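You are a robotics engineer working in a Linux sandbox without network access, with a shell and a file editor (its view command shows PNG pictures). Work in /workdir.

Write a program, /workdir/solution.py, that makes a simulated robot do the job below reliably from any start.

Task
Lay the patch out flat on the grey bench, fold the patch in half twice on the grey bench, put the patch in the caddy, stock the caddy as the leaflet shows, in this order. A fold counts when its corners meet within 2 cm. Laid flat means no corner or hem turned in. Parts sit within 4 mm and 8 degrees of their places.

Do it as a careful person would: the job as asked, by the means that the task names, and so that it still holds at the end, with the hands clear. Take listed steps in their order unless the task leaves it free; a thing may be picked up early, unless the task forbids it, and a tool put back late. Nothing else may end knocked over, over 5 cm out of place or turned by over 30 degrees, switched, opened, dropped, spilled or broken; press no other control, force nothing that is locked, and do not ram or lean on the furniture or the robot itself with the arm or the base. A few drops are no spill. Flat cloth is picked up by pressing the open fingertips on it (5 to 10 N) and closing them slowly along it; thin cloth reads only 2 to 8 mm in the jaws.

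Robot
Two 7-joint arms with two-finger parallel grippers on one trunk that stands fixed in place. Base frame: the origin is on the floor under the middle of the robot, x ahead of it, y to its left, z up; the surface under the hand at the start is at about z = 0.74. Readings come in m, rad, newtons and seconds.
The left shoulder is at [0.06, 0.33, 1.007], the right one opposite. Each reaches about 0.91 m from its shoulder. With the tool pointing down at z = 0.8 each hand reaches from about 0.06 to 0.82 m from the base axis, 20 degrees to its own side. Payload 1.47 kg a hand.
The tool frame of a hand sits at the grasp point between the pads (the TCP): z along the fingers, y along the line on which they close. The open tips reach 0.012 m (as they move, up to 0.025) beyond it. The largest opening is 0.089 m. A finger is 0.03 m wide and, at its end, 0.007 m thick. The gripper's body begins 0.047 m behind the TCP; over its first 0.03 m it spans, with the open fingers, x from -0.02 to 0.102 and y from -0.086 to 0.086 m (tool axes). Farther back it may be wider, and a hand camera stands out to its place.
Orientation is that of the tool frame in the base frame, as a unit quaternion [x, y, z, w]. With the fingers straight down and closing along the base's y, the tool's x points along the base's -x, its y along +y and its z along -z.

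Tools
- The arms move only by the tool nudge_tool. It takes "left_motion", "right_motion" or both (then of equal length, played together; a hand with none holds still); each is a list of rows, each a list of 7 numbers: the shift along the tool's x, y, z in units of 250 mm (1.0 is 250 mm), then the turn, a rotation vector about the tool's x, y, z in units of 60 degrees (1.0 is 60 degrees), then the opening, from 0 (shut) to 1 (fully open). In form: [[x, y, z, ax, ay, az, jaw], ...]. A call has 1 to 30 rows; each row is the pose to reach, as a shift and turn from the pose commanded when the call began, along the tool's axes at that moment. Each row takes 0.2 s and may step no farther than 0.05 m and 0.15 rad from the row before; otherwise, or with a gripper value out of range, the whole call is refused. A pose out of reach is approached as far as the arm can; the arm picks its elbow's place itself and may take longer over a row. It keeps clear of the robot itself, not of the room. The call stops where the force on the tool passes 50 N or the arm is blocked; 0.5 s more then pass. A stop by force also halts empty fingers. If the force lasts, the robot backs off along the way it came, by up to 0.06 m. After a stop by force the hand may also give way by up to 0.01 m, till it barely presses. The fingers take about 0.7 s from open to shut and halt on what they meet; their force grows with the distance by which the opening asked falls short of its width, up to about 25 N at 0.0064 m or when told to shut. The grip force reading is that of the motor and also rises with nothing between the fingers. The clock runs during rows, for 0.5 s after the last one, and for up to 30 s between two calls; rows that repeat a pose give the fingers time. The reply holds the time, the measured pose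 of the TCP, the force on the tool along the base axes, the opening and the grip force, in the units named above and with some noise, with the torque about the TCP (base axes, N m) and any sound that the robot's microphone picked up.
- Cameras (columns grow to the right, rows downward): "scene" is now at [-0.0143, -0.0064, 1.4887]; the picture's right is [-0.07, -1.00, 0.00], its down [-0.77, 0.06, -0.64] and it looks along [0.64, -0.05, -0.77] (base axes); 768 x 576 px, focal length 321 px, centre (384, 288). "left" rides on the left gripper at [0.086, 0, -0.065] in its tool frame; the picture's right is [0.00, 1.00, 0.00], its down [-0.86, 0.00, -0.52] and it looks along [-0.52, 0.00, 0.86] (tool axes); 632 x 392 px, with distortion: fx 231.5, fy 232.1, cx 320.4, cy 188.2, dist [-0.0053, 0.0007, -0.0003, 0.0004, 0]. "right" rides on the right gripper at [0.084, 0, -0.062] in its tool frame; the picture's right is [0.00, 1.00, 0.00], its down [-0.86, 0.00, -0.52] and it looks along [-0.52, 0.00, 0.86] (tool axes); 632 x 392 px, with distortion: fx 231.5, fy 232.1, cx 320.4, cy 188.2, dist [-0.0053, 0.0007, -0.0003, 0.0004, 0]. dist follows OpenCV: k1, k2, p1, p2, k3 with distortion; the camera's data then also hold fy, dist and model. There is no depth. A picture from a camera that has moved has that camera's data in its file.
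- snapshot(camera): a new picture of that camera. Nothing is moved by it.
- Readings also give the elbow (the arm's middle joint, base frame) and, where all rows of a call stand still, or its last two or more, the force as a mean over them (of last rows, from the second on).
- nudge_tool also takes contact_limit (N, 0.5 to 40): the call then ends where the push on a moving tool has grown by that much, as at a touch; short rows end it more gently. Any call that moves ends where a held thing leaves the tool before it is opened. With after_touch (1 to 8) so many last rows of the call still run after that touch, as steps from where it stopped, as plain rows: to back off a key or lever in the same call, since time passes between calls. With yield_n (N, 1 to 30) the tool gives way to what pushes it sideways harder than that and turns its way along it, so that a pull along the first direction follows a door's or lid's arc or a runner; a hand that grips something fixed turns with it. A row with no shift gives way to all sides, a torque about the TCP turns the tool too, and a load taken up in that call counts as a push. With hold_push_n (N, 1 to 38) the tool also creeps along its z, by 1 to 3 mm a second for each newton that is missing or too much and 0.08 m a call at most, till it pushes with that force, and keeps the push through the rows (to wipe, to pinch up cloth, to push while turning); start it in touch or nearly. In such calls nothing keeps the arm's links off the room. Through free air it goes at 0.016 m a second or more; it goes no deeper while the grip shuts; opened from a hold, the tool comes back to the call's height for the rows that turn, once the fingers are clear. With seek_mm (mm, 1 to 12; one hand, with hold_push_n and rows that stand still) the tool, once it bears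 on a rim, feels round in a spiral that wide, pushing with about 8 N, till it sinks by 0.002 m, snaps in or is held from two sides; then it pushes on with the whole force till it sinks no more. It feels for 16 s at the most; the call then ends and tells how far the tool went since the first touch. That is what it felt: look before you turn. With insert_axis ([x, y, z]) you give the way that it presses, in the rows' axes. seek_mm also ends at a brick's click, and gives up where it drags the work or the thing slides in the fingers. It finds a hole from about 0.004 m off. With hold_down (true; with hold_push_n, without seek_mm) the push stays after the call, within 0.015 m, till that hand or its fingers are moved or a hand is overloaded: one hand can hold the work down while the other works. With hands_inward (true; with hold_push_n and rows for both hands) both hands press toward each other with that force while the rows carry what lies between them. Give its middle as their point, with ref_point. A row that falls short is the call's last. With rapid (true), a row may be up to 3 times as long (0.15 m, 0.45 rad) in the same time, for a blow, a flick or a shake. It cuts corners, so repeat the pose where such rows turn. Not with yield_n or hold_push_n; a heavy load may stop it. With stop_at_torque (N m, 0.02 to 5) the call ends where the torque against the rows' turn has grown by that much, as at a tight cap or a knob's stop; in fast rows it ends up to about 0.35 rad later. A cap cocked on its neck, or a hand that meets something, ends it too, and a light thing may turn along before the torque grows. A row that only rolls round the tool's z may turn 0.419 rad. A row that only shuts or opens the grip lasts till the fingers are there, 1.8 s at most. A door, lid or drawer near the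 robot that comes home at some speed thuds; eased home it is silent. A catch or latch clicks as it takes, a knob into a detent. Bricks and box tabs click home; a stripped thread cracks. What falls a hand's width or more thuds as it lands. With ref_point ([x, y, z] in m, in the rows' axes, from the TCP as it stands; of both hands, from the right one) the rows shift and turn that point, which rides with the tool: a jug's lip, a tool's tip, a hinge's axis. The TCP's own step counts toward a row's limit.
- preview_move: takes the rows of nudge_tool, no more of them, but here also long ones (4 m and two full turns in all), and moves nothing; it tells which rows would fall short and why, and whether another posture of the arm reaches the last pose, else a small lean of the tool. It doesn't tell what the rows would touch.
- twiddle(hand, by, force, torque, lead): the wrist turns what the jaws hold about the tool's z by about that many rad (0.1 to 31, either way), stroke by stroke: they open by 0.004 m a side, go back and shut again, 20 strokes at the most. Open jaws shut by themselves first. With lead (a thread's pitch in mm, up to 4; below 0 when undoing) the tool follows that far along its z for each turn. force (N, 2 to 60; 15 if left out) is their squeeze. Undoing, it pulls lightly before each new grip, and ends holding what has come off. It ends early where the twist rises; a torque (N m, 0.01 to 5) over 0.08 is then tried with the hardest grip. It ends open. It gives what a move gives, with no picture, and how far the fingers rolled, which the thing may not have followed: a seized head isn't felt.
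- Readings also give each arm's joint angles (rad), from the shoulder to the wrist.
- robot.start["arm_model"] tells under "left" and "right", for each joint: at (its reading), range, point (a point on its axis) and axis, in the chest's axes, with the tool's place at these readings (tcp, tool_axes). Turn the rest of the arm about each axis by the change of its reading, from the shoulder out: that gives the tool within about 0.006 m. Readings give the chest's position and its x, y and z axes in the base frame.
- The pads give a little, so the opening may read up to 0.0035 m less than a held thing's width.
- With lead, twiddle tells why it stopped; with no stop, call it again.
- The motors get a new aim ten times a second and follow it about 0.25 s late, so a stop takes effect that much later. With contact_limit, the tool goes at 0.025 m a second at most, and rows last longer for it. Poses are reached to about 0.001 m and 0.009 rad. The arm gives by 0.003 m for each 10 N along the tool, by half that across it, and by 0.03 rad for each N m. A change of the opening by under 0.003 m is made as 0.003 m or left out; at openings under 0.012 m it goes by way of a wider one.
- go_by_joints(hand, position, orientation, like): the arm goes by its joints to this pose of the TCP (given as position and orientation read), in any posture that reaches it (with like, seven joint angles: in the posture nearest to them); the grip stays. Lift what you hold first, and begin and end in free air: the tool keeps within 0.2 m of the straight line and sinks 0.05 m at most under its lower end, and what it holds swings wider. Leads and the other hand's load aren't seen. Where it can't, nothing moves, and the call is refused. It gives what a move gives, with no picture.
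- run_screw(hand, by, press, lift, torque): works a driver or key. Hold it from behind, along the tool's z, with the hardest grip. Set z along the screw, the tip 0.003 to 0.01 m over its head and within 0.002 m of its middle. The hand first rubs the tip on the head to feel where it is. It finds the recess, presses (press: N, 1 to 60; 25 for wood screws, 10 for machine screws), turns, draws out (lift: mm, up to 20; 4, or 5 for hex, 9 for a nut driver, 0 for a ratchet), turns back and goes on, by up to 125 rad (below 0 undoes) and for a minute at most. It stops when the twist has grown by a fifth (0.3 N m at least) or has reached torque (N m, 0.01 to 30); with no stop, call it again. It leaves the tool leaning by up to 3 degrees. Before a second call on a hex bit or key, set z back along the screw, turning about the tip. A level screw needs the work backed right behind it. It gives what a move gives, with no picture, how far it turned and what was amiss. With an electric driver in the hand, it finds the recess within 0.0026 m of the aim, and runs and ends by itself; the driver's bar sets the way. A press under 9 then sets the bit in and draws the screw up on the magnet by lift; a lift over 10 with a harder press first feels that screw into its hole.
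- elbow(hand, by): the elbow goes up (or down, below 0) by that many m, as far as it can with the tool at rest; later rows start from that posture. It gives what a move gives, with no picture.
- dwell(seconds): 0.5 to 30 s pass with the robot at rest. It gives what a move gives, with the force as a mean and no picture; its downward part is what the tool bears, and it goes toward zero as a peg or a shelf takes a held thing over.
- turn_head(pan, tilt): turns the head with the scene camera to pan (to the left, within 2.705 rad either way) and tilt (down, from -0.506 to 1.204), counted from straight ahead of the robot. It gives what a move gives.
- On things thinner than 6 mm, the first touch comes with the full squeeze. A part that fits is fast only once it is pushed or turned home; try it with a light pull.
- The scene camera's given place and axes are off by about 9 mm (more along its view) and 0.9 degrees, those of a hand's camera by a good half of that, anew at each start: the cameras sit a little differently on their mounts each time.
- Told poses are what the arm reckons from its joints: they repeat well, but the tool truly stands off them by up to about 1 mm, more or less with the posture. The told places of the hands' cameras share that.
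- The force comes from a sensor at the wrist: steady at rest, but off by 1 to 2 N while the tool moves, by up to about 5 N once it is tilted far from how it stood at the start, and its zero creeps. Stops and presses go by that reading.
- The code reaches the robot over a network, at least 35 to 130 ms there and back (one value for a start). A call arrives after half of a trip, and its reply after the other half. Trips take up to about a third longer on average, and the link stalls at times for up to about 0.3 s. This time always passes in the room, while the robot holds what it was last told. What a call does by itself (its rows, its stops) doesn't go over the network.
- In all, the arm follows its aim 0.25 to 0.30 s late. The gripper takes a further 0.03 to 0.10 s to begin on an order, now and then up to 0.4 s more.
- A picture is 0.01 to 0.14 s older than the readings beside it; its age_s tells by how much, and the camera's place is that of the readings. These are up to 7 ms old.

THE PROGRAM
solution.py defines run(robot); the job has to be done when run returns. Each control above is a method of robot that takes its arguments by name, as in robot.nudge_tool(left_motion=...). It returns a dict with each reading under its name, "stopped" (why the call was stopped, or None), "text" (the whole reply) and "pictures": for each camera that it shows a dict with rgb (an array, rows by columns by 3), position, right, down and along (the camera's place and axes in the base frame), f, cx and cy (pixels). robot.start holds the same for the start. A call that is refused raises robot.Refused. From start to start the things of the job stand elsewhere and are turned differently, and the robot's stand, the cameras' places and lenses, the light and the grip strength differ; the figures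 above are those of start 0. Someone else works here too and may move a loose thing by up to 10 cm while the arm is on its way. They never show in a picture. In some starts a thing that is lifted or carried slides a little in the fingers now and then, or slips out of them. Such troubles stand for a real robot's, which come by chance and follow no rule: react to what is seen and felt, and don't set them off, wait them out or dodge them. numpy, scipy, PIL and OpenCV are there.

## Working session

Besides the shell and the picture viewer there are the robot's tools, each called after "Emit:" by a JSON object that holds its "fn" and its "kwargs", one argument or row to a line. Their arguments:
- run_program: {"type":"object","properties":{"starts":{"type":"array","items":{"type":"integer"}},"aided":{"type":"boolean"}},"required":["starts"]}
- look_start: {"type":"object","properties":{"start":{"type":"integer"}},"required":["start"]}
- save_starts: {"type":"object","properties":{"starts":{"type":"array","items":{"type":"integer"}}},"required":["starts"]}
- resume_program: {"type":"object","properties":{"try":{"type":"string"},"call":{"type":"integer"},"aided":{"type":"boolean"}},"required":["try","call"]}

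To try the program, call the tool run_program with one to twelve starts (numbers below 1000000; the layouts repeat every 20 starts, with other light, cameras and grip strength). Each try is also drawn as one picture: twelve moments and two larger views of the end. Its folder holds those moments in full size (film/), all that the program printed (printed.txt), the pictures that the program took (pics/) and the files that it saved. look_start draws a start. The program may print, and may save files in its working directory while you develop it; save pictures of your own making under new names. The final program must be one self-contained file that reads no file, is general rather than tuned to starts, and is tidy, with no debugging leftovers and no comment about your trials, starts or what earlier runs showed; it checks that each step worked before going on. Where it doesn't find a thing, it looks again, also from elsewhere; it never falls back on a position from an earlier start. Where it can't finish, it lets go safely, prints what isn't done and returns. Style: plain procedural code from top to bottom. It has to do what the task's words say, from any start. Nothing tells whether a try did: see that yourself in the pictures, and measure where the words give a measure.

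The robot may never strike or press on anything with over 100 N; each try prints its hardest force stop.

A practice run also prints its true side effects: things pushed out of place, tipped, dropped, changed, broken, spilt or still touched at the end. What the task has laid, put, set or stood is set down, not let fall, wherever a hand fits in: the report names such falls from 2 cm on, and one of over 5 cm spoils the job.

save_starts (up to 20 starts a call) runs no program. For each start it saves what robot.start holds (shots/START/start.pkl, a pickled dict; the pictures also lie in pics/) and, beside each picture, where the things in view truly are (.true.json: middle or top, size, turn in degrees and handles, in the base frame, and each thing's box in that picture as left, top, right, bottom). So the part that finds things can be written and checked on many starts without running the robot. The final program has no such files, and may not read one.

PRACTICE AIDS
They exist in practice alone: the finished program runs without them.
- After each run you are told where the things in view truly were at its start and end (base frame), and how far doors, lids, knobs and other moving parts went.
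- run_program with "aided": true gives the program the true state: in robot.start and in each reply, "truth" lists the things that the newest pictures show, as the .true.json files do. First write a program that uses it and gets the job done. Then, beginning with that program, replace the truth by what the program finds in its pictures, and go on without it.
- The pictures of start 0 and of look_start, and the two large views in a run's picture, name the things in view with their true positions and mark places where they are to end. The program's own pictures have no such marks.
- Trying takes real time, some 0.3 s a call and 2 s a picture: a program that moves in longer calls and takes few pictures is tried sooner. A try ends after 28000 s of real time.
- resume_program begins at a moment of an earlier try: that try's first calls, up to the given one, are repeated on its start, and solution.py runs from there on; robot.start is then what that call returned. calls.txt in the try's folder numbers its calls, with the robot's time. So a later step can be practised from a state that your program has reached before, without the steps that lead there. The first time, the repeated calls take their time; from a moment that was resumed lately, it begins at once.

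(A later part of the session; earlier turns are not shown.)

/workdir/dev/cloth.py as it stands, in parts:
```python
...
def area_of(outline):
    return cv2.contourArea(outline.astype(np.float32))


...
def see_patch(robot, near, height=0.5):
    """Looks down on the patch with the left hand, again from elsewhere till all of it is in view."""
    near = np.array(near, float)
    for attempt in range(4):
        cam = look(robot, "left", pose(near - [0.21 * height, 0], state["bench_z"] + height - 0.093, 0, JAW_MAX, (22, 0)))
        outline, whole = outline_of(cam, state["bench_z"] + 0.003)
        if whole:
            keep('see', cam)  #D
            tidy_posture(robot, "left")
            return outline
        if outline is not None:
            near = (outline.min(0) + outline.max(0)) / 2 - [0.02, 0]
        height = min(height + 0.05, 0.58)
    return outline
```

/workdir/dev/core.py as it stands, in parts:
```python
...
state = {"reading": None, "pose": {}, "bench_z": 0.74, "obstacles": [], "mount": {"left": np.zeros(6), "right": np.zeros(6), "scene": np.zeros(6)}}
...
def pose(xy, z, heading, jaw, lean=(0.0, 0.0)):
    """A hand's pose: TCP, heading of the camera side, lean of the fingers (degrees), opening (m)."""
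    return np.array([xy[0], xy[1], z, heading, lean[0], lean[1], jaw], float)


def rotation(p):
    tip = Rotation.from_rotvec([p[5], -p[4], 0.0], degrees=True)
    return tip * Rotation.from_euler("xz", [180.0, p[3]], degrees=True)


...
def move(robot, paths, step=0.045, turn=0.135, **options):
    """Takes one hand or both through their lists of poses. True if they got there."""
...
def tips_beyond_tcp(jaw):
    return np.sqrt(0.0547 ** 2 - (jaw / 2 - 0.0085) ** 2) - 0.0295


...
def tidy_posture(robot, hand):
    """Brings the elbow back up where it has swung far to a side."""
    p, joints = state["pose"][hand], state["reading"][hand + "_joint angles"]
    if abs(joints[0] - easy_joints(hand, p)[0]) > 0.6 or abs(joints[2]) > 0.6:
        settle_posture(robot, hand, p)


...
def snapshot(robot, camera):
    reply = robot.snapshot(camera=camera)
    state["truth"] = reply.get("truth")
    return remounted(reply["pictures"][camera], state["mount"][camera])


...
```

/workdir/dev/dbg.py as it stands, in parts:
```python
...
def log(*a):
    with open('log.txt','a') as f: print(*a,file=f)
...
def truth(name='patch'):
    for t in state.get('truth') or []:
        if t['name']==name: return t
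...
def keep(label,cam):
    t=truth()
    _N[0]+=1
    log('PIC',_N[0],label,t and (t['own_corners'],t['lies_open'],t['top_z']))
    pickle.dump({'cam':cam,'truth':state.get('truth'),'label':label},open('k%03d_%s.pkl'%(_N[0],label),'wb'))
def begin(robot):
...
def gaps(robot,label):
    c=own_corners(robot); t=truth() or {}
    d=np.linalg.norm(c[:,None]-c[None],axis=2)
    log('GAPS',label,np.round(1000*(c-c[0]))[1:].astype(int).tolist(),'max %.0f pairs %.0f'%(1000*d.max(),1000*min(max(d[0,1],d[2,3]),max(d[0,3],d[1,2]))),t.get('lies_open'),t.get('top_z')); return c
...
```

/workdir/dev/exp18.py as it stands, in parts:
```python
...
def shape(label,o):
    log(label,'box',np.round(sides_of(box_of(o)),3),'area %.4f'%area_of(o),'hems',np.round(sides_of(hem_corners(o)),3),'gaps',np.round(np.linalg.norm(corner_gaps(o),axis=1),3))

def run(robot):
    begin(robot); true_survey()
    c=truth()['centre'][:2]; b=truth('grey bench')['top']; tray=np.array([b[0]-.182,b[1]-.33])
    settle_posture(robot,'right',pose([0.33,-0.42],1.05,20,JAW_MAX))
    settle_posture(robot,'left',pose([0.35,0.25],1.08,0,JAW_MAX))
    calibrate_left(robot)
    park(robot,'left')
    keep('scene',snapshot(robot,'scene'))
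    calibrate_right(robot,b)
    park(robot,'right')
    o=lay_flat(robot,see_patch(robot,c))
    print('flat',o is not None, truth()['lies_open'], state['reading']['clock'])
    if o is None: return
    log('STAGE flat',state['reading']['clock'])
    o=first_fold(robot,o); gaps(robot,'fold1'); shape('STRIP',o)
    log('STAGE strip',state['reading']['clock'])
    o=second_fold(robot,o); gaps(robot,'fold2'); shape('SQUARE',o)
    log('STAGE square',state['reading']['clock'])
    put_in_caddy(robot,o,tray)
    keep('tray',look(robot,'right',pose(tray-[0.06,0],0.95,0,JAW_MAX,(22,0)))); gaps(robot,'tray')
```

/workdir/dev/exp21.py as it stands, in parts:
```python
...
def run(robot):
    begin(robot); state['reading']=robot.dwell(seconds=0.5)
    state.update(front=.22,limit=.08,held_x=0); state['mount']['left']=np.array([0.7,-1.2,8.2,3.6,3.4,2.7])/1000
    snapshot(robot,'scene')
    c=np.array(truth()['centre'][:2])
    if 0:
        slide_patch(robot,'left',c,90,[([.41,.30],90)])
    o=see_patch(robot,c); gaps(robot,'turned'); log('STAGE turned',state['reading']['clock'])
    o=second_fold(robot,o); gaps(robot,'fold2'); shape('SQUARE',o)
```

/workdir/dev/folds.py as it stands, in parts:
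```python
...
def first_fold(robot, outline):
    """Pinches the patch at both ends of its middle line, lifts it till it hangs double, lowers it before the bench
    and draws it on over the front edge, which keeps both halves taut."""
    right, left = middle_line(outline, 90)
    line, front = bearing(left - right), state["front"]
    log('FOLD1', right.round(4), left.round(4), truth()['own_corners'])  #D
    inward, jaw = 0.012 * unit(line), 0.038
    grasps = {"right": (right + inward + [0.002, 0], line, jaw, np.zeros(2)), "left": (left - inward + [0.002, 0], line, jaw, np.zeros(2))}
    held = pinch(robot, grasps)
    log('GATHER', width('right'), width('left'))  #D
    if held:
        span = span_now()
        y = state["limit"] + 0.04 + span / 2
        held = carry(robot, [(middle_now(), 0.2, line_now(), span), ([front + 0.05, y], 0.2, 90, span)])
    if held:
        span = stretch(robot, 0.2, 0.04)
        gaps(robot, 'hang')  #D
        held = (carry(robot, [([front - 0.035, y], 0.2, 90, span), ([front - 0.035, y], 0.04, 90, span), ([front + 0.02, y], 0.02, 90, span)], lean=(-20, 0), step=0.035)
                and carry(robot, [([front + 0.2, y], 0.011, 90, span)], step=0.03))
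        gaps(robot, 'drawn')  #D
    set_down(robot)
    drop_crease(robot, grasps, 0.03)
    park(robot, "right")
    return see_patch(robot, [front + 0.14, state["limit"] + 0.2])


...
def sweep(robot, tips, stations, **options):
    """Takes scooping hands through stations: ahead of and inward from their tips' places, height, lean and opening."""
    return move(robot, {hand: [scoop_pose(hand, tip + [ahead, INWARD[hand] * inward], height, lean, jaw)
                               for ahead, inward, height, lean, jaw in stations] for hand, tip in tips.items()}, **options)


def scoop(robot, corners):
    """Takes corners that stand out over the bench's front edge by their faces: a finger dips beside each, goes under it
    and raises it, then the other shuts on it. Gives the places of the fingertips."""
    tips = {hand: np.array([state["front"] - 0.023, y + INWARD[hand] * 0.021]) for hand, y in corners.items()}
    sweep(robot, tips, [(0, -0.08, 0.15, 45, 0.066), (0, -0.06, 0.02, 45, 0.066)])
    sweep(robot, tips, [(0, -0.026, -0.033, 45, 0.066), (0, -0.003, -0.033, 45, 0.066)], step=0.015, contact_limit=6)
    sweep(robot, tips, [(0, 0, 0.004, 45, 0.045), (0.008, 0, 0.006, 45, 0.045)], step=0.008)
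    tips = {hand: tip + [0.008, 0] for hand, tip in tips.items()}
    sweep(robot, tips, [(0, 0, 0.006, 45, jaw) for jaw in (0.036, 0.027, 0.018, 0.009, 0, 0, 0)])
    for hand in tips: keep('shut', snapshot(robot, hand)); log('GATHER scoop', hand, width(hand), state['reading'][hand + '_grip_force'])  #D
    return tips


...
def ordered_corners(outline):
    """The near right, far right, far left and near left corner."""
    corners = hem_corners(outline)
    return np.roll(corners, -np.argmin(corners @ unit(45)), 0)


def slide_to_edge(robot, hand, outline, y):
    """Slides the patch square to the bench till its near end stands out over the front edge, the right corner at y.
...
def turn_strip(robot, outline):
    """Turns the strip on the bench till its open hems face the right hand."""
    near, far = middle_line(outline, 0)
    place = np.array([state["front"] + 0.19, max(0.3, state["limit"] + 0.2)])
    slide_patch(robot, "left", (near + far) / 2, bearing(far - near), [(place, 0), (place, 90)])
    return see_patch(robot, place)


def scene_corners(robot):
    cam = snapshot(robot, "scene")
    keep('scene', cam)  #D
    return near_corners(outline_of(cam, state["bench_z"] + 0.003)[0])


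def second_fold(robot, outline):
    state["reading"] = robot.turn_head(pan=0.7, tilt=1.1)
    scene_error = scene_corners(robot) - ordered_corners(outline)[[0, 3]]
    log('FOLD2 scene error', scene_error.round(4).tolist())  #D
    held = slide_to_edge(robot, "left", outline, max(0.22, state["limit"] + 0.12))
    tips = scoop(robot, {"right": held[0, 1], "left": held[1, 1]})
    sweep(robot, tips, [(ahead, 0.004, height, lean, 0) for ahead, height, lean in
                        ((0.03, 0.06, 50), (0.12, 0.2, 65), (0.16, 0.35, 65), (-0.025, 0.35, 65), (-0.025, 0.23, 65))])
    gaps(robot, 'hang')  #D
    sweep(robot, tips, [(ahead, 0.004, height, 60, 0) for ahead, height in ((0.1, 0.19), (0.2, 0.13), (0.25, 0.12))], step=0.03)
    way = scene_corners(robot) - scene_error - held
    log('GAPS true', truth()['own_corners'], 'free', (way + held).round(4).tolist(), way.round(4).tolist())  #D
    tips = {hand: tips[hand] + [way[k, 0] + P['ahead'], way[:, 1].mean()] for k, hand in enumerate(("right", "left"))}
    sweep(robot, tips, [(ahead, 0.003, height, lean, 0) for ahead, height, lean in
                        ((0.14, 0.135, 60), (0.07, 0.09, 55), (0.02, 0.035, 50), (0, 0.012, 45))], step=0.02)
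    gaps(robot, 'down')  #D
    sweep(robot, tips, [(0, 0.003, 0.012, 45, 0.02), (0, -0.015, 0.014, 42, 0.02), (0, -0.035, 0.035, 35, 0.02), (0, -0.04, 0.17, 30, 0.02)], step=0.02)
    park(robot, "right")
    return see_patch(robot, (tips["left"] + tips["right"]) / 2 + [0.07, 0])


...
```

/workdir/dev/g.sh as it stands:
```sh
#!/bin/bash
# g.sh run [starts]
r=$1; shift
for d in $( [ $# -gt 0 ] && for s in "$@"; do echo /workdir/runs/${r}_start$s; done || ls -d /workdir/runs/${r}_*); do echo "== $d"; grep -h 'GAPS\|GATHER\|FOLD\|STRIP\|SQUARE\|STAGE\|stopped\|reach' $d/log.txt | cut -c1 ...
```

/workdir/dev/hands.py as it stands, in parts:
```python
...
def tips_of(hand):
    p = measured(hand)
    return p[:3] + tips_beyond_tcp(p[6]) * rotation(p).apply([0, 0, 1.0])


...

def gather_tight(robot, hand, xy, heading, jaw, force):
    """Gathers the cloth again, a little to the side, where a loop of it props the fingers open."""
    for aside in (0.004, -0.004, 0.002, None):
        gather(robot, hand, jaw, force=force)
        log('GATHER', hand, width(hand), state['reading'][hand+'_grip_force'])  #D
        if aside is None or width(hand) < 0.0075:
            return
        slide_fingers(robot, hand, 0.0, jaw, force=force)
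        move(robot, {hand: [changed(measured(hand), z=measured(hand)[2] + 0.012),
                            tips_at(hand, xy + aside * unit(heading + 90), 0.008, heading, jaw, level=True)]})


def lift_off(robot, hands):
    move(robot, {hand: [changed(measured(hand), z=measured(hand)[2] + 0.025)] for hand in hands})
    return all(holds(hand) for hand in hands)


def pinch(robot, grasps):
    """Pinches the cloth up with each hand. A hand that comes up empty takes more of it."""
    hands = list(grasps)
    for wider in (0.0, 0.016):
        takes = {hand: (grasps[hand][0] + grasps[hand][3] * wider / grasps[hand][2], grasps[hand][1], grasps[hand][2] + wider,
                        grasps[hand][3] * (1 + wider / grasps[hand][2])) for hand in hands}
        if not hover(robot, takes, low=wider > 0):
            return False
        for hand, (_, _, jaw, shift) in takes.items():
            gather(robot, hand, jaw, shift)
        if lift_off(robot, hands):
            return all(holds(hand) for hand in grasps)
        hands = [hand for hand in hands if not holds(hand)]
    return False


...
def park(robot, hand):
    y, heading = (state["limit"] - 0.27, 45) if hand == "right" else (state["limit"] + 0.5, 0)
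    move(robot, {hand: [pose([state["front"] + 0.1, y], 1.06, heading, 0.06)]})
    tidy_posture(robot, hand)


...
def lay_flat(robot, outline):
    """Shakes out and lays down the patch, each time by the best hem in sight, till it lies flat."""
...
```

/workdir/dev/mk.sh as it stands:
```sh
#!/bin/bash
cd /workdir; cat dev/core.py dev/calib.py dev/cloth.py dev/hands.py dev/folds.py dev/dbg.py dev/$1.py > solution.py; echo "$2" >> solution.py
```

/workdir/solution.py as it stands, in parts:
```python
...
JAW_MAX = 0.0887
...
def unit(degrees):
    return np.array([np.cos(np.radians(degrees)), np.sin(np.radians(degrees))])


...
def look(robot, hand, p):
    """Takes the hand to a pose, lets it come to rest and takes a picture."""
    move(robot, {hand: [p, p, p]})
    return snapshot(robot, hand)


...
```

View /tmp/m.png

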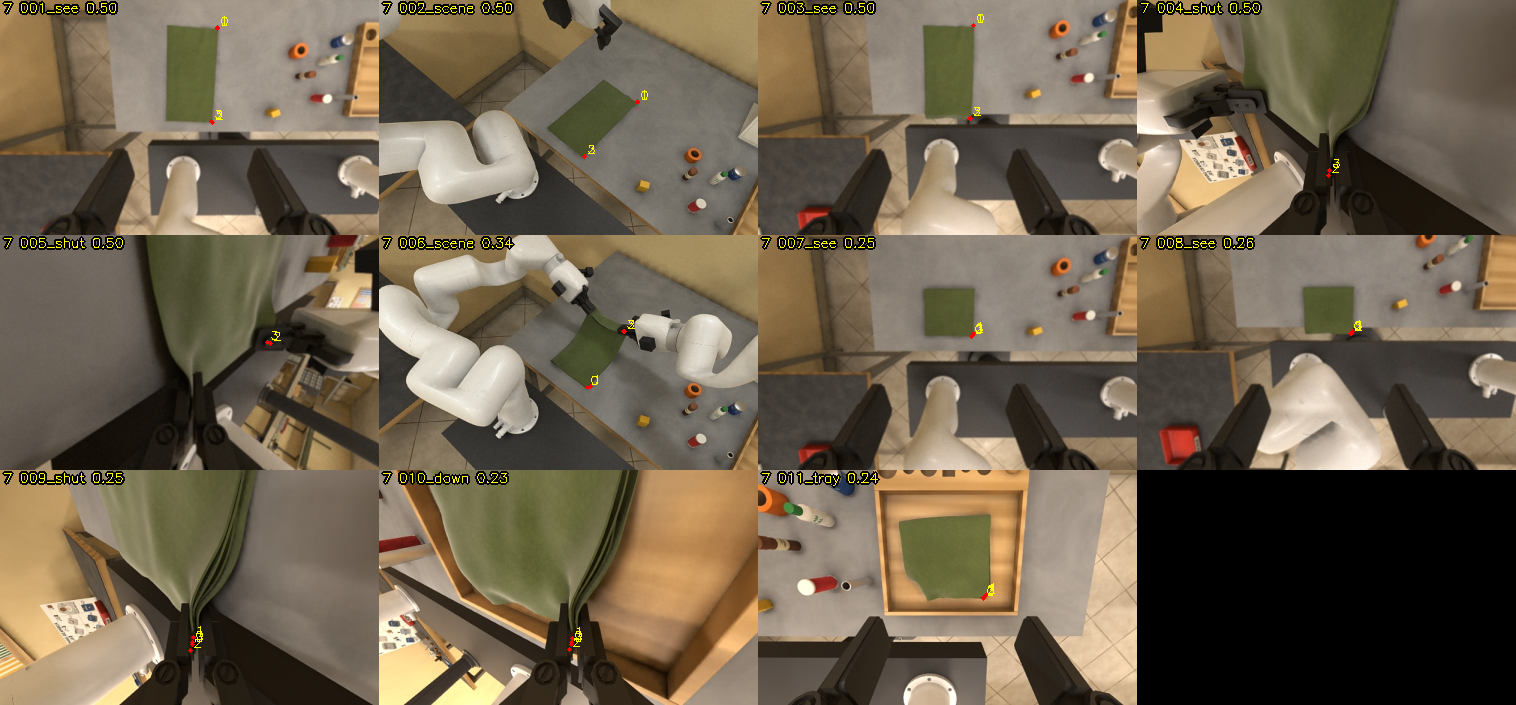

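```bash
cd /workdir; python3 dev/km.py /tmp/m.png 3 1.4 crop=170,10,490,290 runs/044_start7/k011*.pkl runs/039_start7/k*tray.pkl runs/040_start{6,9,10,17}/k*tray.pkl; python3 - <<'EOF'
import pickle,glob
for f in glob.glob('/workdir/runs/044_start7/k011*.pkl')+[g for s in (6,9,10,17) for g in glob.glob(f'/workdir/runs/040_start{s}/k*tray.pkl')]:
    d=pickle.load(open(f,'rb')); t=[t for t in d['truth'] if t['name']=='patch'][0]; print(t['corners'],t['top_z'],t['lies_open'])
EOF
```

```text
[[0.307, -0.334, 0.767], [0.306, -0.453, 0.748], [0.466, -0.451, 0.759], [0.455, -0.283, 0.754]] 0.776 0.24
[[0.309, -0.191, 0.748], [0.307, -0.351, 0.751], [0.467, -0.35, 0.753], [0.46, -0.184, 0.755]] 0.768 0.25
[[0.364, -0.288, 0.748], [0.364, -0.452, 0.753], [0.52, -0.45, 0.752], [0.514, -0.283, 0.755]] 0.768 0.25
[[0.308, -0.25, 0.753], [0.314, -0.412, 0.763], [0.469, -0.402, 0.747], [0.452, -0.236, 0.753]] 0.771 0.25
[[0.311, -0.397, 0.753], [0.31, -0.553, 0.749], [0.476, -0.549, 0.749], [0.462, -0.384, 0.755]] 0.767 0.26
```

View /tmp/m.png

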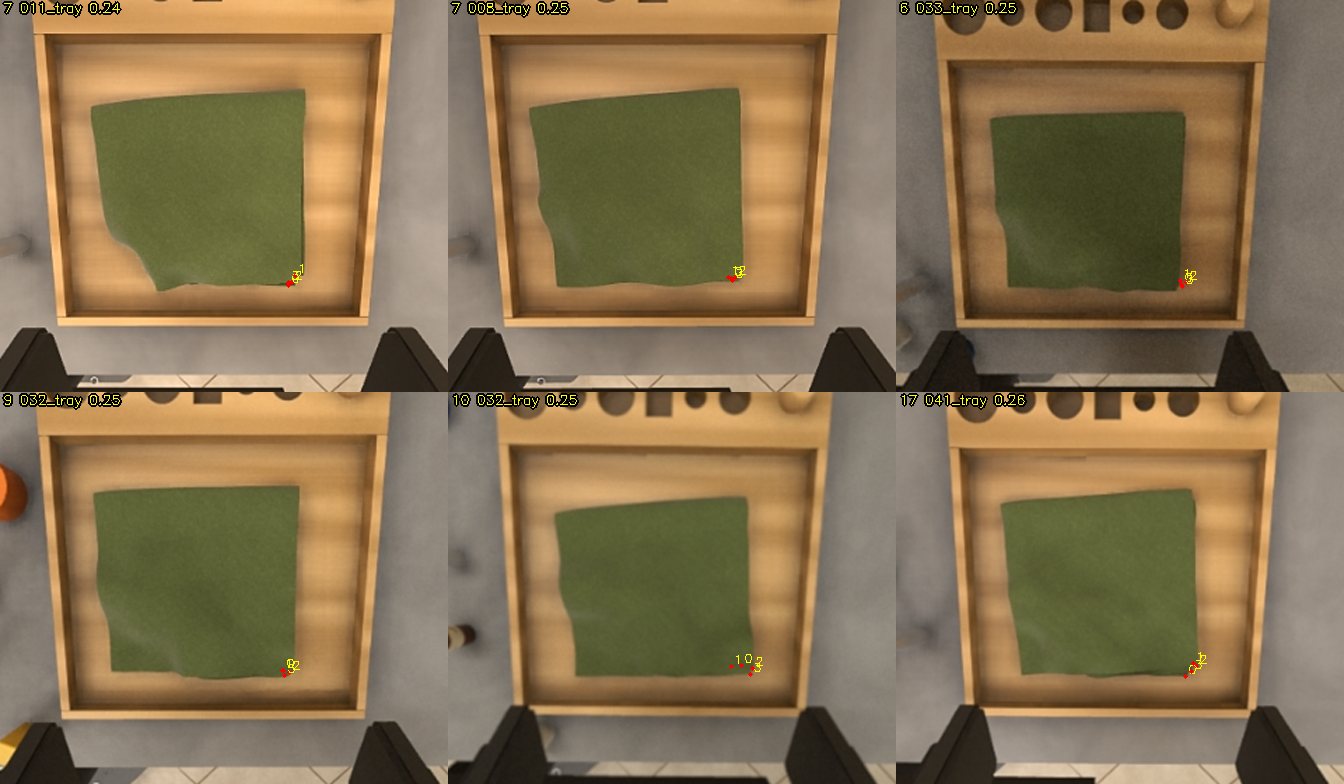

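```bash
cd /workdir; tail -24 runs/044_start7/calls.txt | cut -c1-110; grep -n -A22 'GAPS slid' runs/044_start7/log.txt | tail -24| cut -c1-200
```

```text
159 293.6 s nudge_tool
160 296.6 s nudge_tool
161 299.5 s nudge_tool
162 299.6 s snapshot
163 303.0 s go_by_joints
164 305.5 s nudge_tool
165 308.9 s go_by_joints
166 309.0 s snapshot
167 312.7 s nudge_tool
168 316.8 s nudge_tool
169 318.9 s nudge_tool
170 320.9 s nudge_tool
171 321.0 s snapshot
172 324.4 s nudge_tool
173 327.8 s nudge_tool
174 330.1 s go_by_joints
175 330.2 s snapshot
176 333.8 s nudge_tool
177 333.9 s snapshot
178 334.0 s snapshot
179 336.9 s nudge_tool
180 338.5 s nudge_tool
181 338.6 s snapshot
182 338.8 s snapshot
57- 299.5 (  275)  l [0.1622, 0.2531, 1.1476] [0.0, 22.0, 0.0] F[0.5, 0.2, 0.2] w0.0883 g0.1 q[-0.6, -1.6, 0.1, 2.4, 0.4, 2.0, -0.4]
58-PIC 8 see ([[0.192, 0.174, 0.731], [0.2, 0.167, 0.734], [0.194, 0.17, 0.735], [0.195, 0.172, 0.734]], 0.26, 0.756)
59- 303.0 (  280)  l [0.1642, 0.252, 1.1474] [0.0, 22.0, 0.0] F[0.0, 0.0, 0.0] w0.0883 g0.0 q[1.6, -1.3, -0.0, 2.4, -0.4, 2.0, 1.4]
60:GAPS slide [-0.0003  0.0016] 0.3 [[0.1885, 0.168], [0.194, 0.3353]] [[0.192, 0.174, 0.731], [0.2, 0.167, 0.734], [0.194, 0.17, 0.735], [0.195, 0.172, 0.734]] 0.19099999999999998 0.16999999999999998
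61- 305.5 (  283)  l [0.32, 0.5746, 1.0582] [0.0, -0.0, -0.0] F[0.3, -0.1, 0.1] w0.0595 g0.0 q[1.6, -1.8, -0.5, 2.0, -1.2, 2.7, 0.6]
62- 308.9 (  288)  l [0.3204, 0.5752, 1.06] [0.0, 0.0, -0.0] F[0.5, -0.2, -0.1] w0.0595 g0.0 q[-0.7, -0.4, -0.0, 2.2, -0.0, 1.4, -0.7]
63:GAPS slid [[8, -7, 3], [2, -4, 4], [3, -2, 3]] max 11 pairs 7 0.26 0.756
64- 312.7 (  294)  r [0.1967, 0.1384, 0.7972] [0.0, -0.0, 45.0] F[-0.2, 0.7, -0.2] w0.0643 g0.1 q[1.0, 0.2, 0.2, 2.4, 2.5, 0.3, -1.2]
65- 316.8 (  299)  r [0.1967, 0.1953, 0.7445] [0.0, -0.0, 45.0] F[-0.1, 0.7, -0.5] w0.0643 g0.1 q[1.1, 0.5, 0.2, 2.1, 2.6, 0.3, -1.3]
66- 318.9 (  307)  r [0.2053, 0.1886, 0.7785] [-0.0, 0.0, 45.0] F[-0.2, 0.7, -0.2] w0.0451 g0.1 q[1.1, 0.4, 0.2, 2.2, 2.5, 0.2, -1.2]
67- 320.9 (  315)  r [0.2048, 0.1733, 0.7652] [0.0, -0.0, 45.0] F[-1.0, 1.6, 3.9] w0.0045 g27.5 q[1.1, 0.4, 0.2, 2.2, 2.5, 0.3, -1.3]
68-PIC 9 shut ([[0.191, 0.177, 0.761], [0.204, 0.173, 0.764], [0.193, 0.173, 0.768], [0.194, 0.175, 0.764]], 0.25, 0.768)
69-GATHER scoop right 0.0045 27.5
70- 324.4 (  345)  r [0.2765, 0.2595, 1.0917] [-0.0, -0.0, -0.0] F[0.1, 0.4, -0.7] w0.0045 g28.2 q[1.4, 0.8, -0.5, 0.6, 0.4, 1.8, 1.1]
71- 327.8 (  366)  r [0.4614, -0.2935, 1.0939] [1.0, 0.0, 0.0] F[0.3, 0.3, -0.3] w0.0045 g27.7 q[1.4, -0.6, -1.0, 1.9, -0.5, 1.6, 0.5]
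72- 330.1 (  380)  r [0.4587, -0.2938, 1.0943] [-0.0, 0.0, 0.0] F[0.2, 0.0, 0.0] w0.0045 g28.0 q[0.1, -0.3, 0.0, 1.9, 0.0, 1.5, 0.1]
73-GAPS carried [[13, -1, 5], [2, 2, 6], [3, 1, 1]] max 14 pairs 11 0.08 1.096
74- 333.8 (  408)  r [0.3246, -0.4423, 0.783] [-0.0, 0.0, 28.0] F[0.1, 0.5, 0.4] w0.0045 g28.0 q[-0.1, 0.0, -0.6, 2.6, 0.5, 0.9, -1.1]
75-GAPS down [[12, -3, 4], [2, -2, 7], [2, -1, 3]] max 13 pairs 10 0.23 0.785
76-PIC 10 down ([[0.311, -0.44, 0.778], [0.323, -0.443, 0.782], [0.313, -0.442, 0.785], [0.313, -0.441, 0.781]], 0.23, 0.785)
77- 336.9 (  420)  r [0.3237, -0.4541, 0.9347] [0.0, 0.0, -0.0] F[0.3, 0.2, 0.2] w0.0203 g0.1 q[-0.2, -0.6, -0.2, 2.7, -0.1, 1.1, -0.3]
78- 338.5 (  422)  r [0.333, -0.38, 0.9497] [0.0, 22.0, 0.0] F[0.4, 0.2, 0.2] w0.0888 g0.0 q[-0.1, -1.1, -0.1, 3.0, -0.0, 0.9, -0.2]
79-PIC 11 tray ([[0.306, -0.453, 0.748], [0.315, -0.46, 0.747], [0.31, -0.455, 0.751], [0.309, -0.453, 0.75]], 0.24, 0.776)
80-GAPS tray [[9, -7, -1], [4, -2, 3], [3, 0, 2]] max 11 pairs 8 0.24 0.776
```

```bash
cd /workdir; cat > dev/exp23.py <<'EOF'
def tip_pose(xy,h,heading,lean,jaw=0):
    p=pose(xy,.74+h,heading,jaw,lean); p[:3]-=tips_beyond_tcp(jaw)*rotation(p).apply([0,0,1.]); return p
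def corners(robot,label):
    cam=snapshot(robot,'scene'); t=truth(); keep(label,cam)
    log('GAPS',label,np.round(1000*(np.array(t['corners'])-[*tips_of('right')[:2],.746])).astype(int).tolist(),t['lies_open'],t['top_z'])
def run(robot):
    begin(robot); state['reading']=robot.dwell(seconds=0.5)
    state.update(front=.22,limit=.08,held_x=0)
    tray=np.array([.575-.182,-.05-.33]); tip=tips_of('right')[:2]
    state['reading']=robot.turn_head(pan=-0.7,tilt=1.1)
    first=True
    for name,hd,ln,path in V:
        ln=np.array(ln,float); end=np.array([0,28.])
        if first:
            move(robot,{'right':[tip_pose(tip+.02,.08,hd/2,(ln+[0,45])/2),tip_pose(tip+.07,.2,hd,ln),tip_pose(tip+.07,.33,hd,ln)]})
            tip=tray+[-.069,-.049]
            move(robot,{'right':[tip_pose(tip+.135,.33,hd,ln)]}); tidy_posture(robot,'right'); first=False
        else:
            move(robot,{'right':[tip_pose(tip+.03,.08,hd/2,(ln+end)/2),tip_pose(tip+.1,.2,hd,ln),tip_pose(tip+.135,.26,hd,ln)]})
        corners(robot,'hang'+name)
        move(robot,{'right':[tip_pose(tip+[a,b],h,hd*(1-s),ln*(1-s)+end*s) for a,b,h,s in path]},step=.03)
        corners(robot,'down'+name); gaps(robot,'own')
D=((.135,.135,.22,0),(.113,.113,.176,0),(.064,.064,.106,.3),(.014,.014,.041,.8),(0,0,.02,1))
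Y=((.12,.15,.22,0),(.09,.135,.176,0),(.04,.095,.106,.3),(.0,.04,.041,.8),(0,0,.02,1))
V=[('A',-45,(-25,25),D),('B',-45,(0,0),D),('C',-45,(-25,25),Y),('D',0,(0,35),D),('E',0,(0,0),Y)]
EOF
dev/mk.sh exp23
```

```text
(no output)
```

Emit:
{"fn": "resume_program", "kwargs": {
  "try": "runs/044_start7",
  "call": 170,
  "aided": true
}}

```text
start 7: the program ran to its end; ended at 363 s after 28 calls; force stops 0; side effects: canvas patch is still touched; picture: runs/045_start7/film.png
truly, at the start (base frame, m): patch middle [0.401, 0.213, 0.762], its own corners [[0.393, 0.223, 0.741], [0.321, 0.15, 0.772], [0.363, 0.206, 0.804], [0.527, 0.302, 0.742]], 23% lying open; grey bench top [0.575, -0.05, 0.74], turned -90.0 degrees; caddy top [0.393, -0.38, 0.746], turned -90.0 degrees; eyelet tin middle [0.521, -0.182, 0.76], turned 57.0 degrees; needle case middle [0.413, -0.069, 0.771], turned -149.0 degrees; twine spool middle [0.338, -0.131, 0.768], turned 158.0 degrees; beeswax block middle [0.289, 0.02, 0.761], turned 22.0 degrees; pole splint middle [0.343, -0.209, 0.773], turned -75.0 degrees; seam sealer bottle middle [0.46, -0.141, 0.775], turned 117.0 degrees; patch tape roll middle [0.49, -0.049, 0.755], turned -45.0 degrees; caddy middle [0.425, -0.38, 0.762], turned -90.0 degrees; leaflet middle [0.778, -0.34, 0.873], turned -86.0 degrees
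truly, at the end (base frame, m): patch middle [0.372, -0.371, 0.756], its own corners [[0.312, -0.44, 0.778], [0.323, -0.443, 0.782], [0.313, -0.441, 0.784], [0.313, -0.44, 0.78]], 22% lying open; grey bench top [0.575, -0.05, 0.74], turned -90.0 degrees; caddy top [0.393, -0.38, 0.746], turned -90.0 degrees; eyelet tin middle [0.521, -0.182, 0.76], turned 57.0 degrees; needle case middle [0.413, -0.069, 0.771], turned -149.0 degrees; twine spool middle [0.338, -0.131, 0.768], turned 158.0 degrees; beeswax block middle [0.289, 0.02, 0.761], turned 22.0 degrees; pole splint middle [0.343, -0.209, 0.773], turned -75.0 degrees; seam sealer bottle middle [0.46, -0.141, 0.775], turned 117.0 degrees; patch tape roll middle [0.49, -0.049, 0.755], turned -45.0 degrees; caddy middle [0.425, -0.38, 0.762], turned -90.0 degrees
```

```bash
cd /workdir; dev/g.sh 045; python3 dev/km.py /tmp/m.png 4 1.3 crop=170,60,470,330 runs/045_start7/k*.pkl
```

```text
== /workdir/runs/045_start7
GAPS hangA [[-81, 10, 209], [66, -95, 250], [79, -80, 255], [-9, 53, 178]] 0.08 1.098
GAPS downA [[-14, 141, 5], [-12, -11, 37], [138, -29, 14], [139, 140, 8]] 0.25 0.783
GAPS own [[10, -4, 4], [0, -2, 7], [1, -1, 3]] max 11 pairs 11 0.25 0.783
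GAPS hangB [[-60, -64, 214], [42, -74, 80], [56, -18, 103], [-14, 34, 131]] 0.08 1.026
GAPS downB [[-12, -11, 38], [62, -31, 3], [145, 112, 8], [-1, 140, 18]] 0.19 0.785
GAPS own [[10, -3, 4], [0, -2, 7], [1, -1, 3]] max 11 pairs 10 0.19 0.785
GAPS hangC [[-93, 6, 146], [30, -107, 179], [40, -81, 164], [-79, 39, 161]] 0.08 1.027
GAPS downC [[-40, 129, 1], [-12, -11, 37], [129, -8, 14], [110, 158, 13]] 0.24 0.783
GAPS own [[10, -3, 5], [0, -2, 8], [1, -1, 4]] max 12 pairs 10 0.24 0.783
GAPS hangD [[-37, 16, 136], [14, -81, 191], [84, 27, 84], [42, 61, 112]] 0.1 1.022
GAPS downD [[-24, 137, 1], [-11, -10, 37], [135, -16, 8], [122, 152, 12]] 0.24 0.783
GAPS own [[11, -4, 5], [1, -2, 7], [1, -1, 4]] max 13 pairs 10 0.24 0.783
GAPS hangE [[-38, -5, 117], [63, -83, 214], [83, 25, 89], [38, 46, 104]] 0.09 1.024
GAPS downE [[-34, 129, 1], [-12, -11, 38], [122, -13, 12], [110, 154, 6]] 0.22 0.784
GAPS own [[11, -3, 5], [1, -1, 7], [1, 0, 3]] max 12 pairs 10 0.22 0.784
```

View /tmp/m.png

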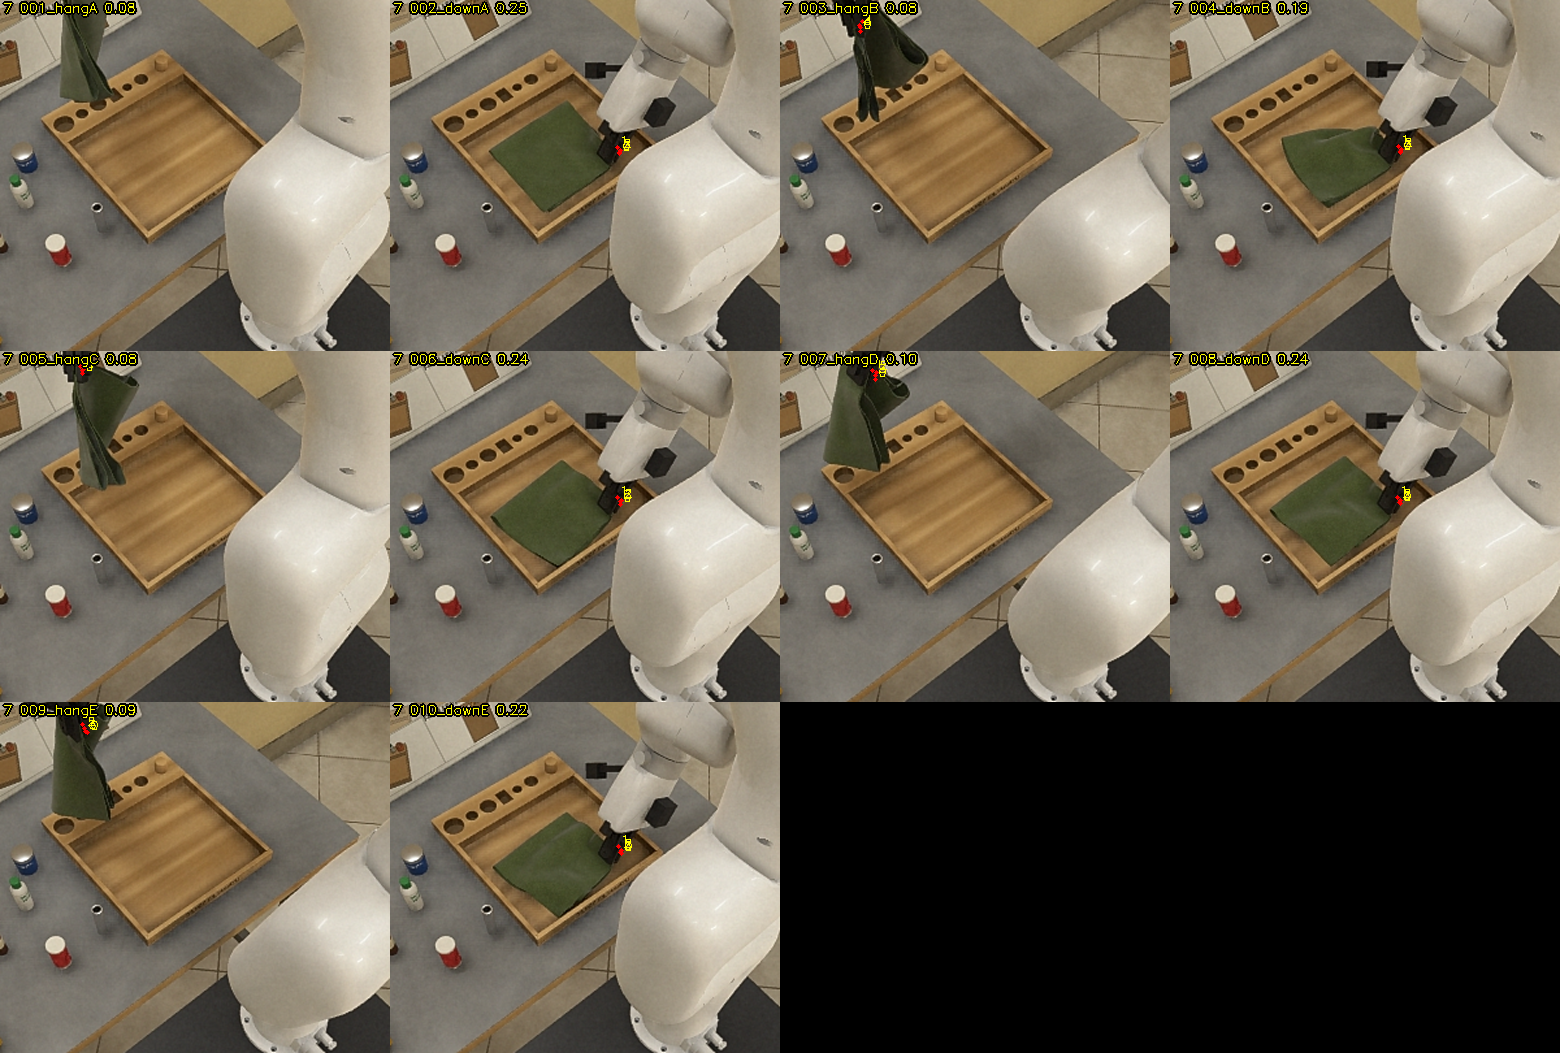

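```bash
cd /workdir; python3 - <<'EOF'
import pickle,glob,numpy as np,os
for run in ('040','030','026'):
  for d in sorted(glob.glob(f'/workdir/runs/{run}_start*')):
    last={}
    for f in sorted(glob.glob(d+'/k*.pkl')):
        for t in pickle.load(open(f,'rb'))['truth'] or []:
            if 'tilt' in t:
                c=np.array(t['centre'])
                if t['name'] in last and np.linalg.norm(c-last[t['name']])>.004: print(d[-11:],os.path.basename(f),t['name'],(c-last[t['name']]).round(3),t['tilt'])
                last[t['name']]=c
for s in range(20):
    T={(t['name'],'top' in t):t for t in __import__('json').load(open(f'/workdir/shots/{s}/pics/000_scene.true.json'))['things']}
    b=T['grey bench',True]['top']; print(s,round(b[0]-.355,2),b[1],end=' | ')
EOF
```

```text
/040_start0 k031_down.pkl needle case [ 0.042 -0.09  -0.02 ] 89
/040_start0 k031_down.pkl seam sealer bottle [-0.002 -0.051 -0.023] 90
/040_start1 k033_carried.pkl pole splint [ 0.01  -0.031 -0.025] 90
/030_start3 k007_tray.pkl needle case [ 0.    -0.033 -0.02 ] 88
/030_start4 k011_tray.pkl pole splint [ 0.04   0.018 -0.025] 90
0 0.32 -0.05 | 1 0.27 -0.1 | 2 0.27 -0.15 | 3 0.32 -0.15 | 4 0.27 -0.05 | 5 0.22 -0.05 | 6 0.22 0.05 | 7 0.22 -0.05 | 8 0.22 -0.05 | 9 0.27 -0.05 | 10 0.22 0.0 | 11 0.22 -0.15 | 12 0.22 -0.1 | 13 0.22 0.0 | 14 0.32 -0.05 | 15 0.22 -0.05 | 16 0.27 -0.15 | 17 0.22 -0.15 | 18 0.22 -0.05 | 19 0.32 -0.1 | 
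```

```bash
cd /workdir; python3 - <<'EOF'
s=open('dev/folds.py').read()
a=s.index('def second_fold')
s=s[:a]+'''def scoop_line():
    return max(0.22, state["limit"] + 0.12)


def withdraw(robot, tips, height, lean):
    """Opens scooping hands and draws the lower fingers out from under the corners."""
    sweep(robot, tips, [(0, inward, height + rise, lean - upright, 0.02) for inward, rise, upright in
                        ((0.003, 0, 0), (-0.015, 0.003, 3), (-0.035, 0.022, 10), (-0.04, 0.16, 15))], step=0.02)


def second_fold(robot, outline):
    """Lifts the strip by one end, draws it on over the front edge and lays the held end back on the free one."""
    state["reading"] = robot.turn_head(pan=0.7, tilt=1.1)
    scene_error = scene_corners(robot) - ordered_corners(outline)[[0, 3]]
    log('FOLD2 scene error', scene_error.round(4).tolist())  #D
    held = slide_to_edge(robot, "left", outline, scoop_line())
    tips = scoop(robot, {"right": held[0, 1], "left": held[1, 1]})
    sweep(robot, tips, [(ahead, 0.004, height, lean, 0) for ahead, height, lean in
                        ((0.03, 0.06, 50), (0.12, 0.2, 65), (0.16, 0.35, 65), (-0.03, 0.35, 65), (-0.03, 0.23, 65))])
    gaps(robot, 'hang')  #D
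    sweep(robot, tips, [(ahead, 0.004, height, 60, 0) for ahead, height in ((0.1, 0.19), (0.2, 0.13), (0.25, 0.12))], step=0.03)
    way = scene_corners(robot) - scene_error - held
    log('GAPS true', truth()['own_corners'], 'free', (way + held).round(4).tolist(), way.round(4).tolist())  #D
    tips = {hand: tips[hand] + [way[k, 0] - 0.005, way[:, 1].mean()] for k, hand in enumerate(("right", "left"))}
    sweep(robot, tips, [(ahead, 0.003, height, lean, 0) for ahead, height, lean in
                        ((0.14, 0.135, 60), (0.07, 0.09, 55), (0.02, 0.035, 50), (0, 0.012, 45))], step=0.02)
    withdraw(robot, tips, 0.012, 45)
    park(robot, "right")
    return see_patch(robot, (tips["left"] + tips["right"]) / 2 + [0.07, 0])


def trailing(xy, height, hang, lean):
    """The right hand's pose with the packet's corner: as it lies (hang 0) or with its diagonal upright (hang 1)."""
    p = pose(xy, state["bench_z"] + height, -45 * hang, 0, hang * np.array([-25, 25]) + (1 - hang) * np.array([0, lean]))
    p[:3] -= tips_beyond_tcp(0) * rotation(p).apply([0, 0, 1.0])
    return p


def put_in_caddy(robot, outline, tray):
    """Lifts the packet by its four open corners and trails it down in the tray along its diagonal."""
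    held = slide_to_edge(robot, "right", outline, scoop_line())
    park(robot, "left")
    gaps(robot, 'slid')  #D
    start, end = scoop(robot, {"right": held[0, 1]})["right"], tray + [-0.066, -0.06]
    move(robot, {"right": [trailing(start + 0.02, 0.08, 0.5, 45), trailing(start + [0.05, 0.02], 0.2, 1, 45),
                           trailing([start[0] + 0.03, state["limit"] + 0.06], 0.32, 1, 45), trailing(end + 0.135, 0.32, 1, 45)]})
    tidy_posture(robot, "right")
    gaps(robot, 'carried')  #D
    move(robot, {"right": [trailing(end + ahead, height, hang, 28) for ahead, height, hang in
                           ((0.135, 0.22, 1), (0.113, 0.176, 1), (0.064, 0.106, 0.7), (0.014, 0.041, 0.2), (0, 0.02, 0))]}, step=0.03)
    withdraw(robot, {"right": end}, 0.02, 28)
    return True


'''
s=s.replace("inward, jaw = 0.012 * unit(line), 0.038","inward, jaw = 0.012 * unit(line) , 0.042".replace(" ,",","))
s=s.replace("right + inward + [0.002, 0]","right + inward + [0.001, 0]").replace("left - inward + [0.002, 0]","left - inward + [0.001, 0]")
s=s.replace("    held = pinch(robot, grasps)\n    log('GATHER'","    held = pinch(robot, grasps, (0.0,))\n    log('GATHER'")
s=s.replace("    for hand in tips: keep('shut', snapshot(robot, hand)); log(","    for hand in tips: log(")
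open('dev/folds.py','w').write(s)
s=open('dev/hands.py').read()
s=s.replace("def pinch(robot, grasps):","def pinch(robot, grasps, widenings=(0.0, 0.016)):").replace("for wider in (0.0, 0.016):","for wider in widenings:")
a=s.index('def gather_tight'); b=s.index('def lift_off'); s=s[:a]+s[b:]
open('dev/hands.py','w').write(s)
s=open('dev/cloth.py').read()
s=s.replace('''        cam = look(robot, "left", pose(near - [0.21 * height, 0], state["bench_z"] + height - 0.093, 0, JAW_MAX, (22, 0)))''','''        xy = [max(near[0] - 0.21 * height, 0.24), near[1]]
        cam = look(robot, "left", pose(xy, state["bench_z"] + height - 0.093, 0, JAW_MAX, (22, 0)))''')
open('dev/cloth.py','w').write(s)
s=open('dev/exp18.py').read()
a=s.index("    o=lay_flat(robot,see_patch(robot,c))")
s=s[:a]+'''    o=see_patch(robot,c)
    for attempt in range(3):
        o=lay_flat(robot,o)
        if o is None: return
        log('STAGE flat',state['reading']['clock'],truth()['lies_open']); shape('FOLD0',o)
        o=first_fold(robot,o); gaps(robot,'fold1'); shape('STRIP',o)
        if area_of(o)>.056 or area_of(o)<.047: continue
        o=turn_strip(robot,o); gaps(robot,'turned'); shape('STRIP',o)
        log('STAGE strip',state['reading']['clock'])
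        o=second_fold(robot,o); gaps(robot,'fold2'); shape('SQUARE',o)
        if .023<area_of(o)<.029: break
    else: return
    log('STAGE square',state['reading']['clock'])
    put_in_caddy(robot,o,tray)
    keep('tray',look(robot,'right',pose(tray-[0.06,0],0.95,0,JAW_MAX,(22,0)))); gaps(robot,'tray')
'''
open('dev/exp24.py','w').write(s)
EOF
dev/mk.sh exp24; python3 -c "import ast;ast.parse(open('/workdir/solution.py').read())"
```

```text
(no output)
```

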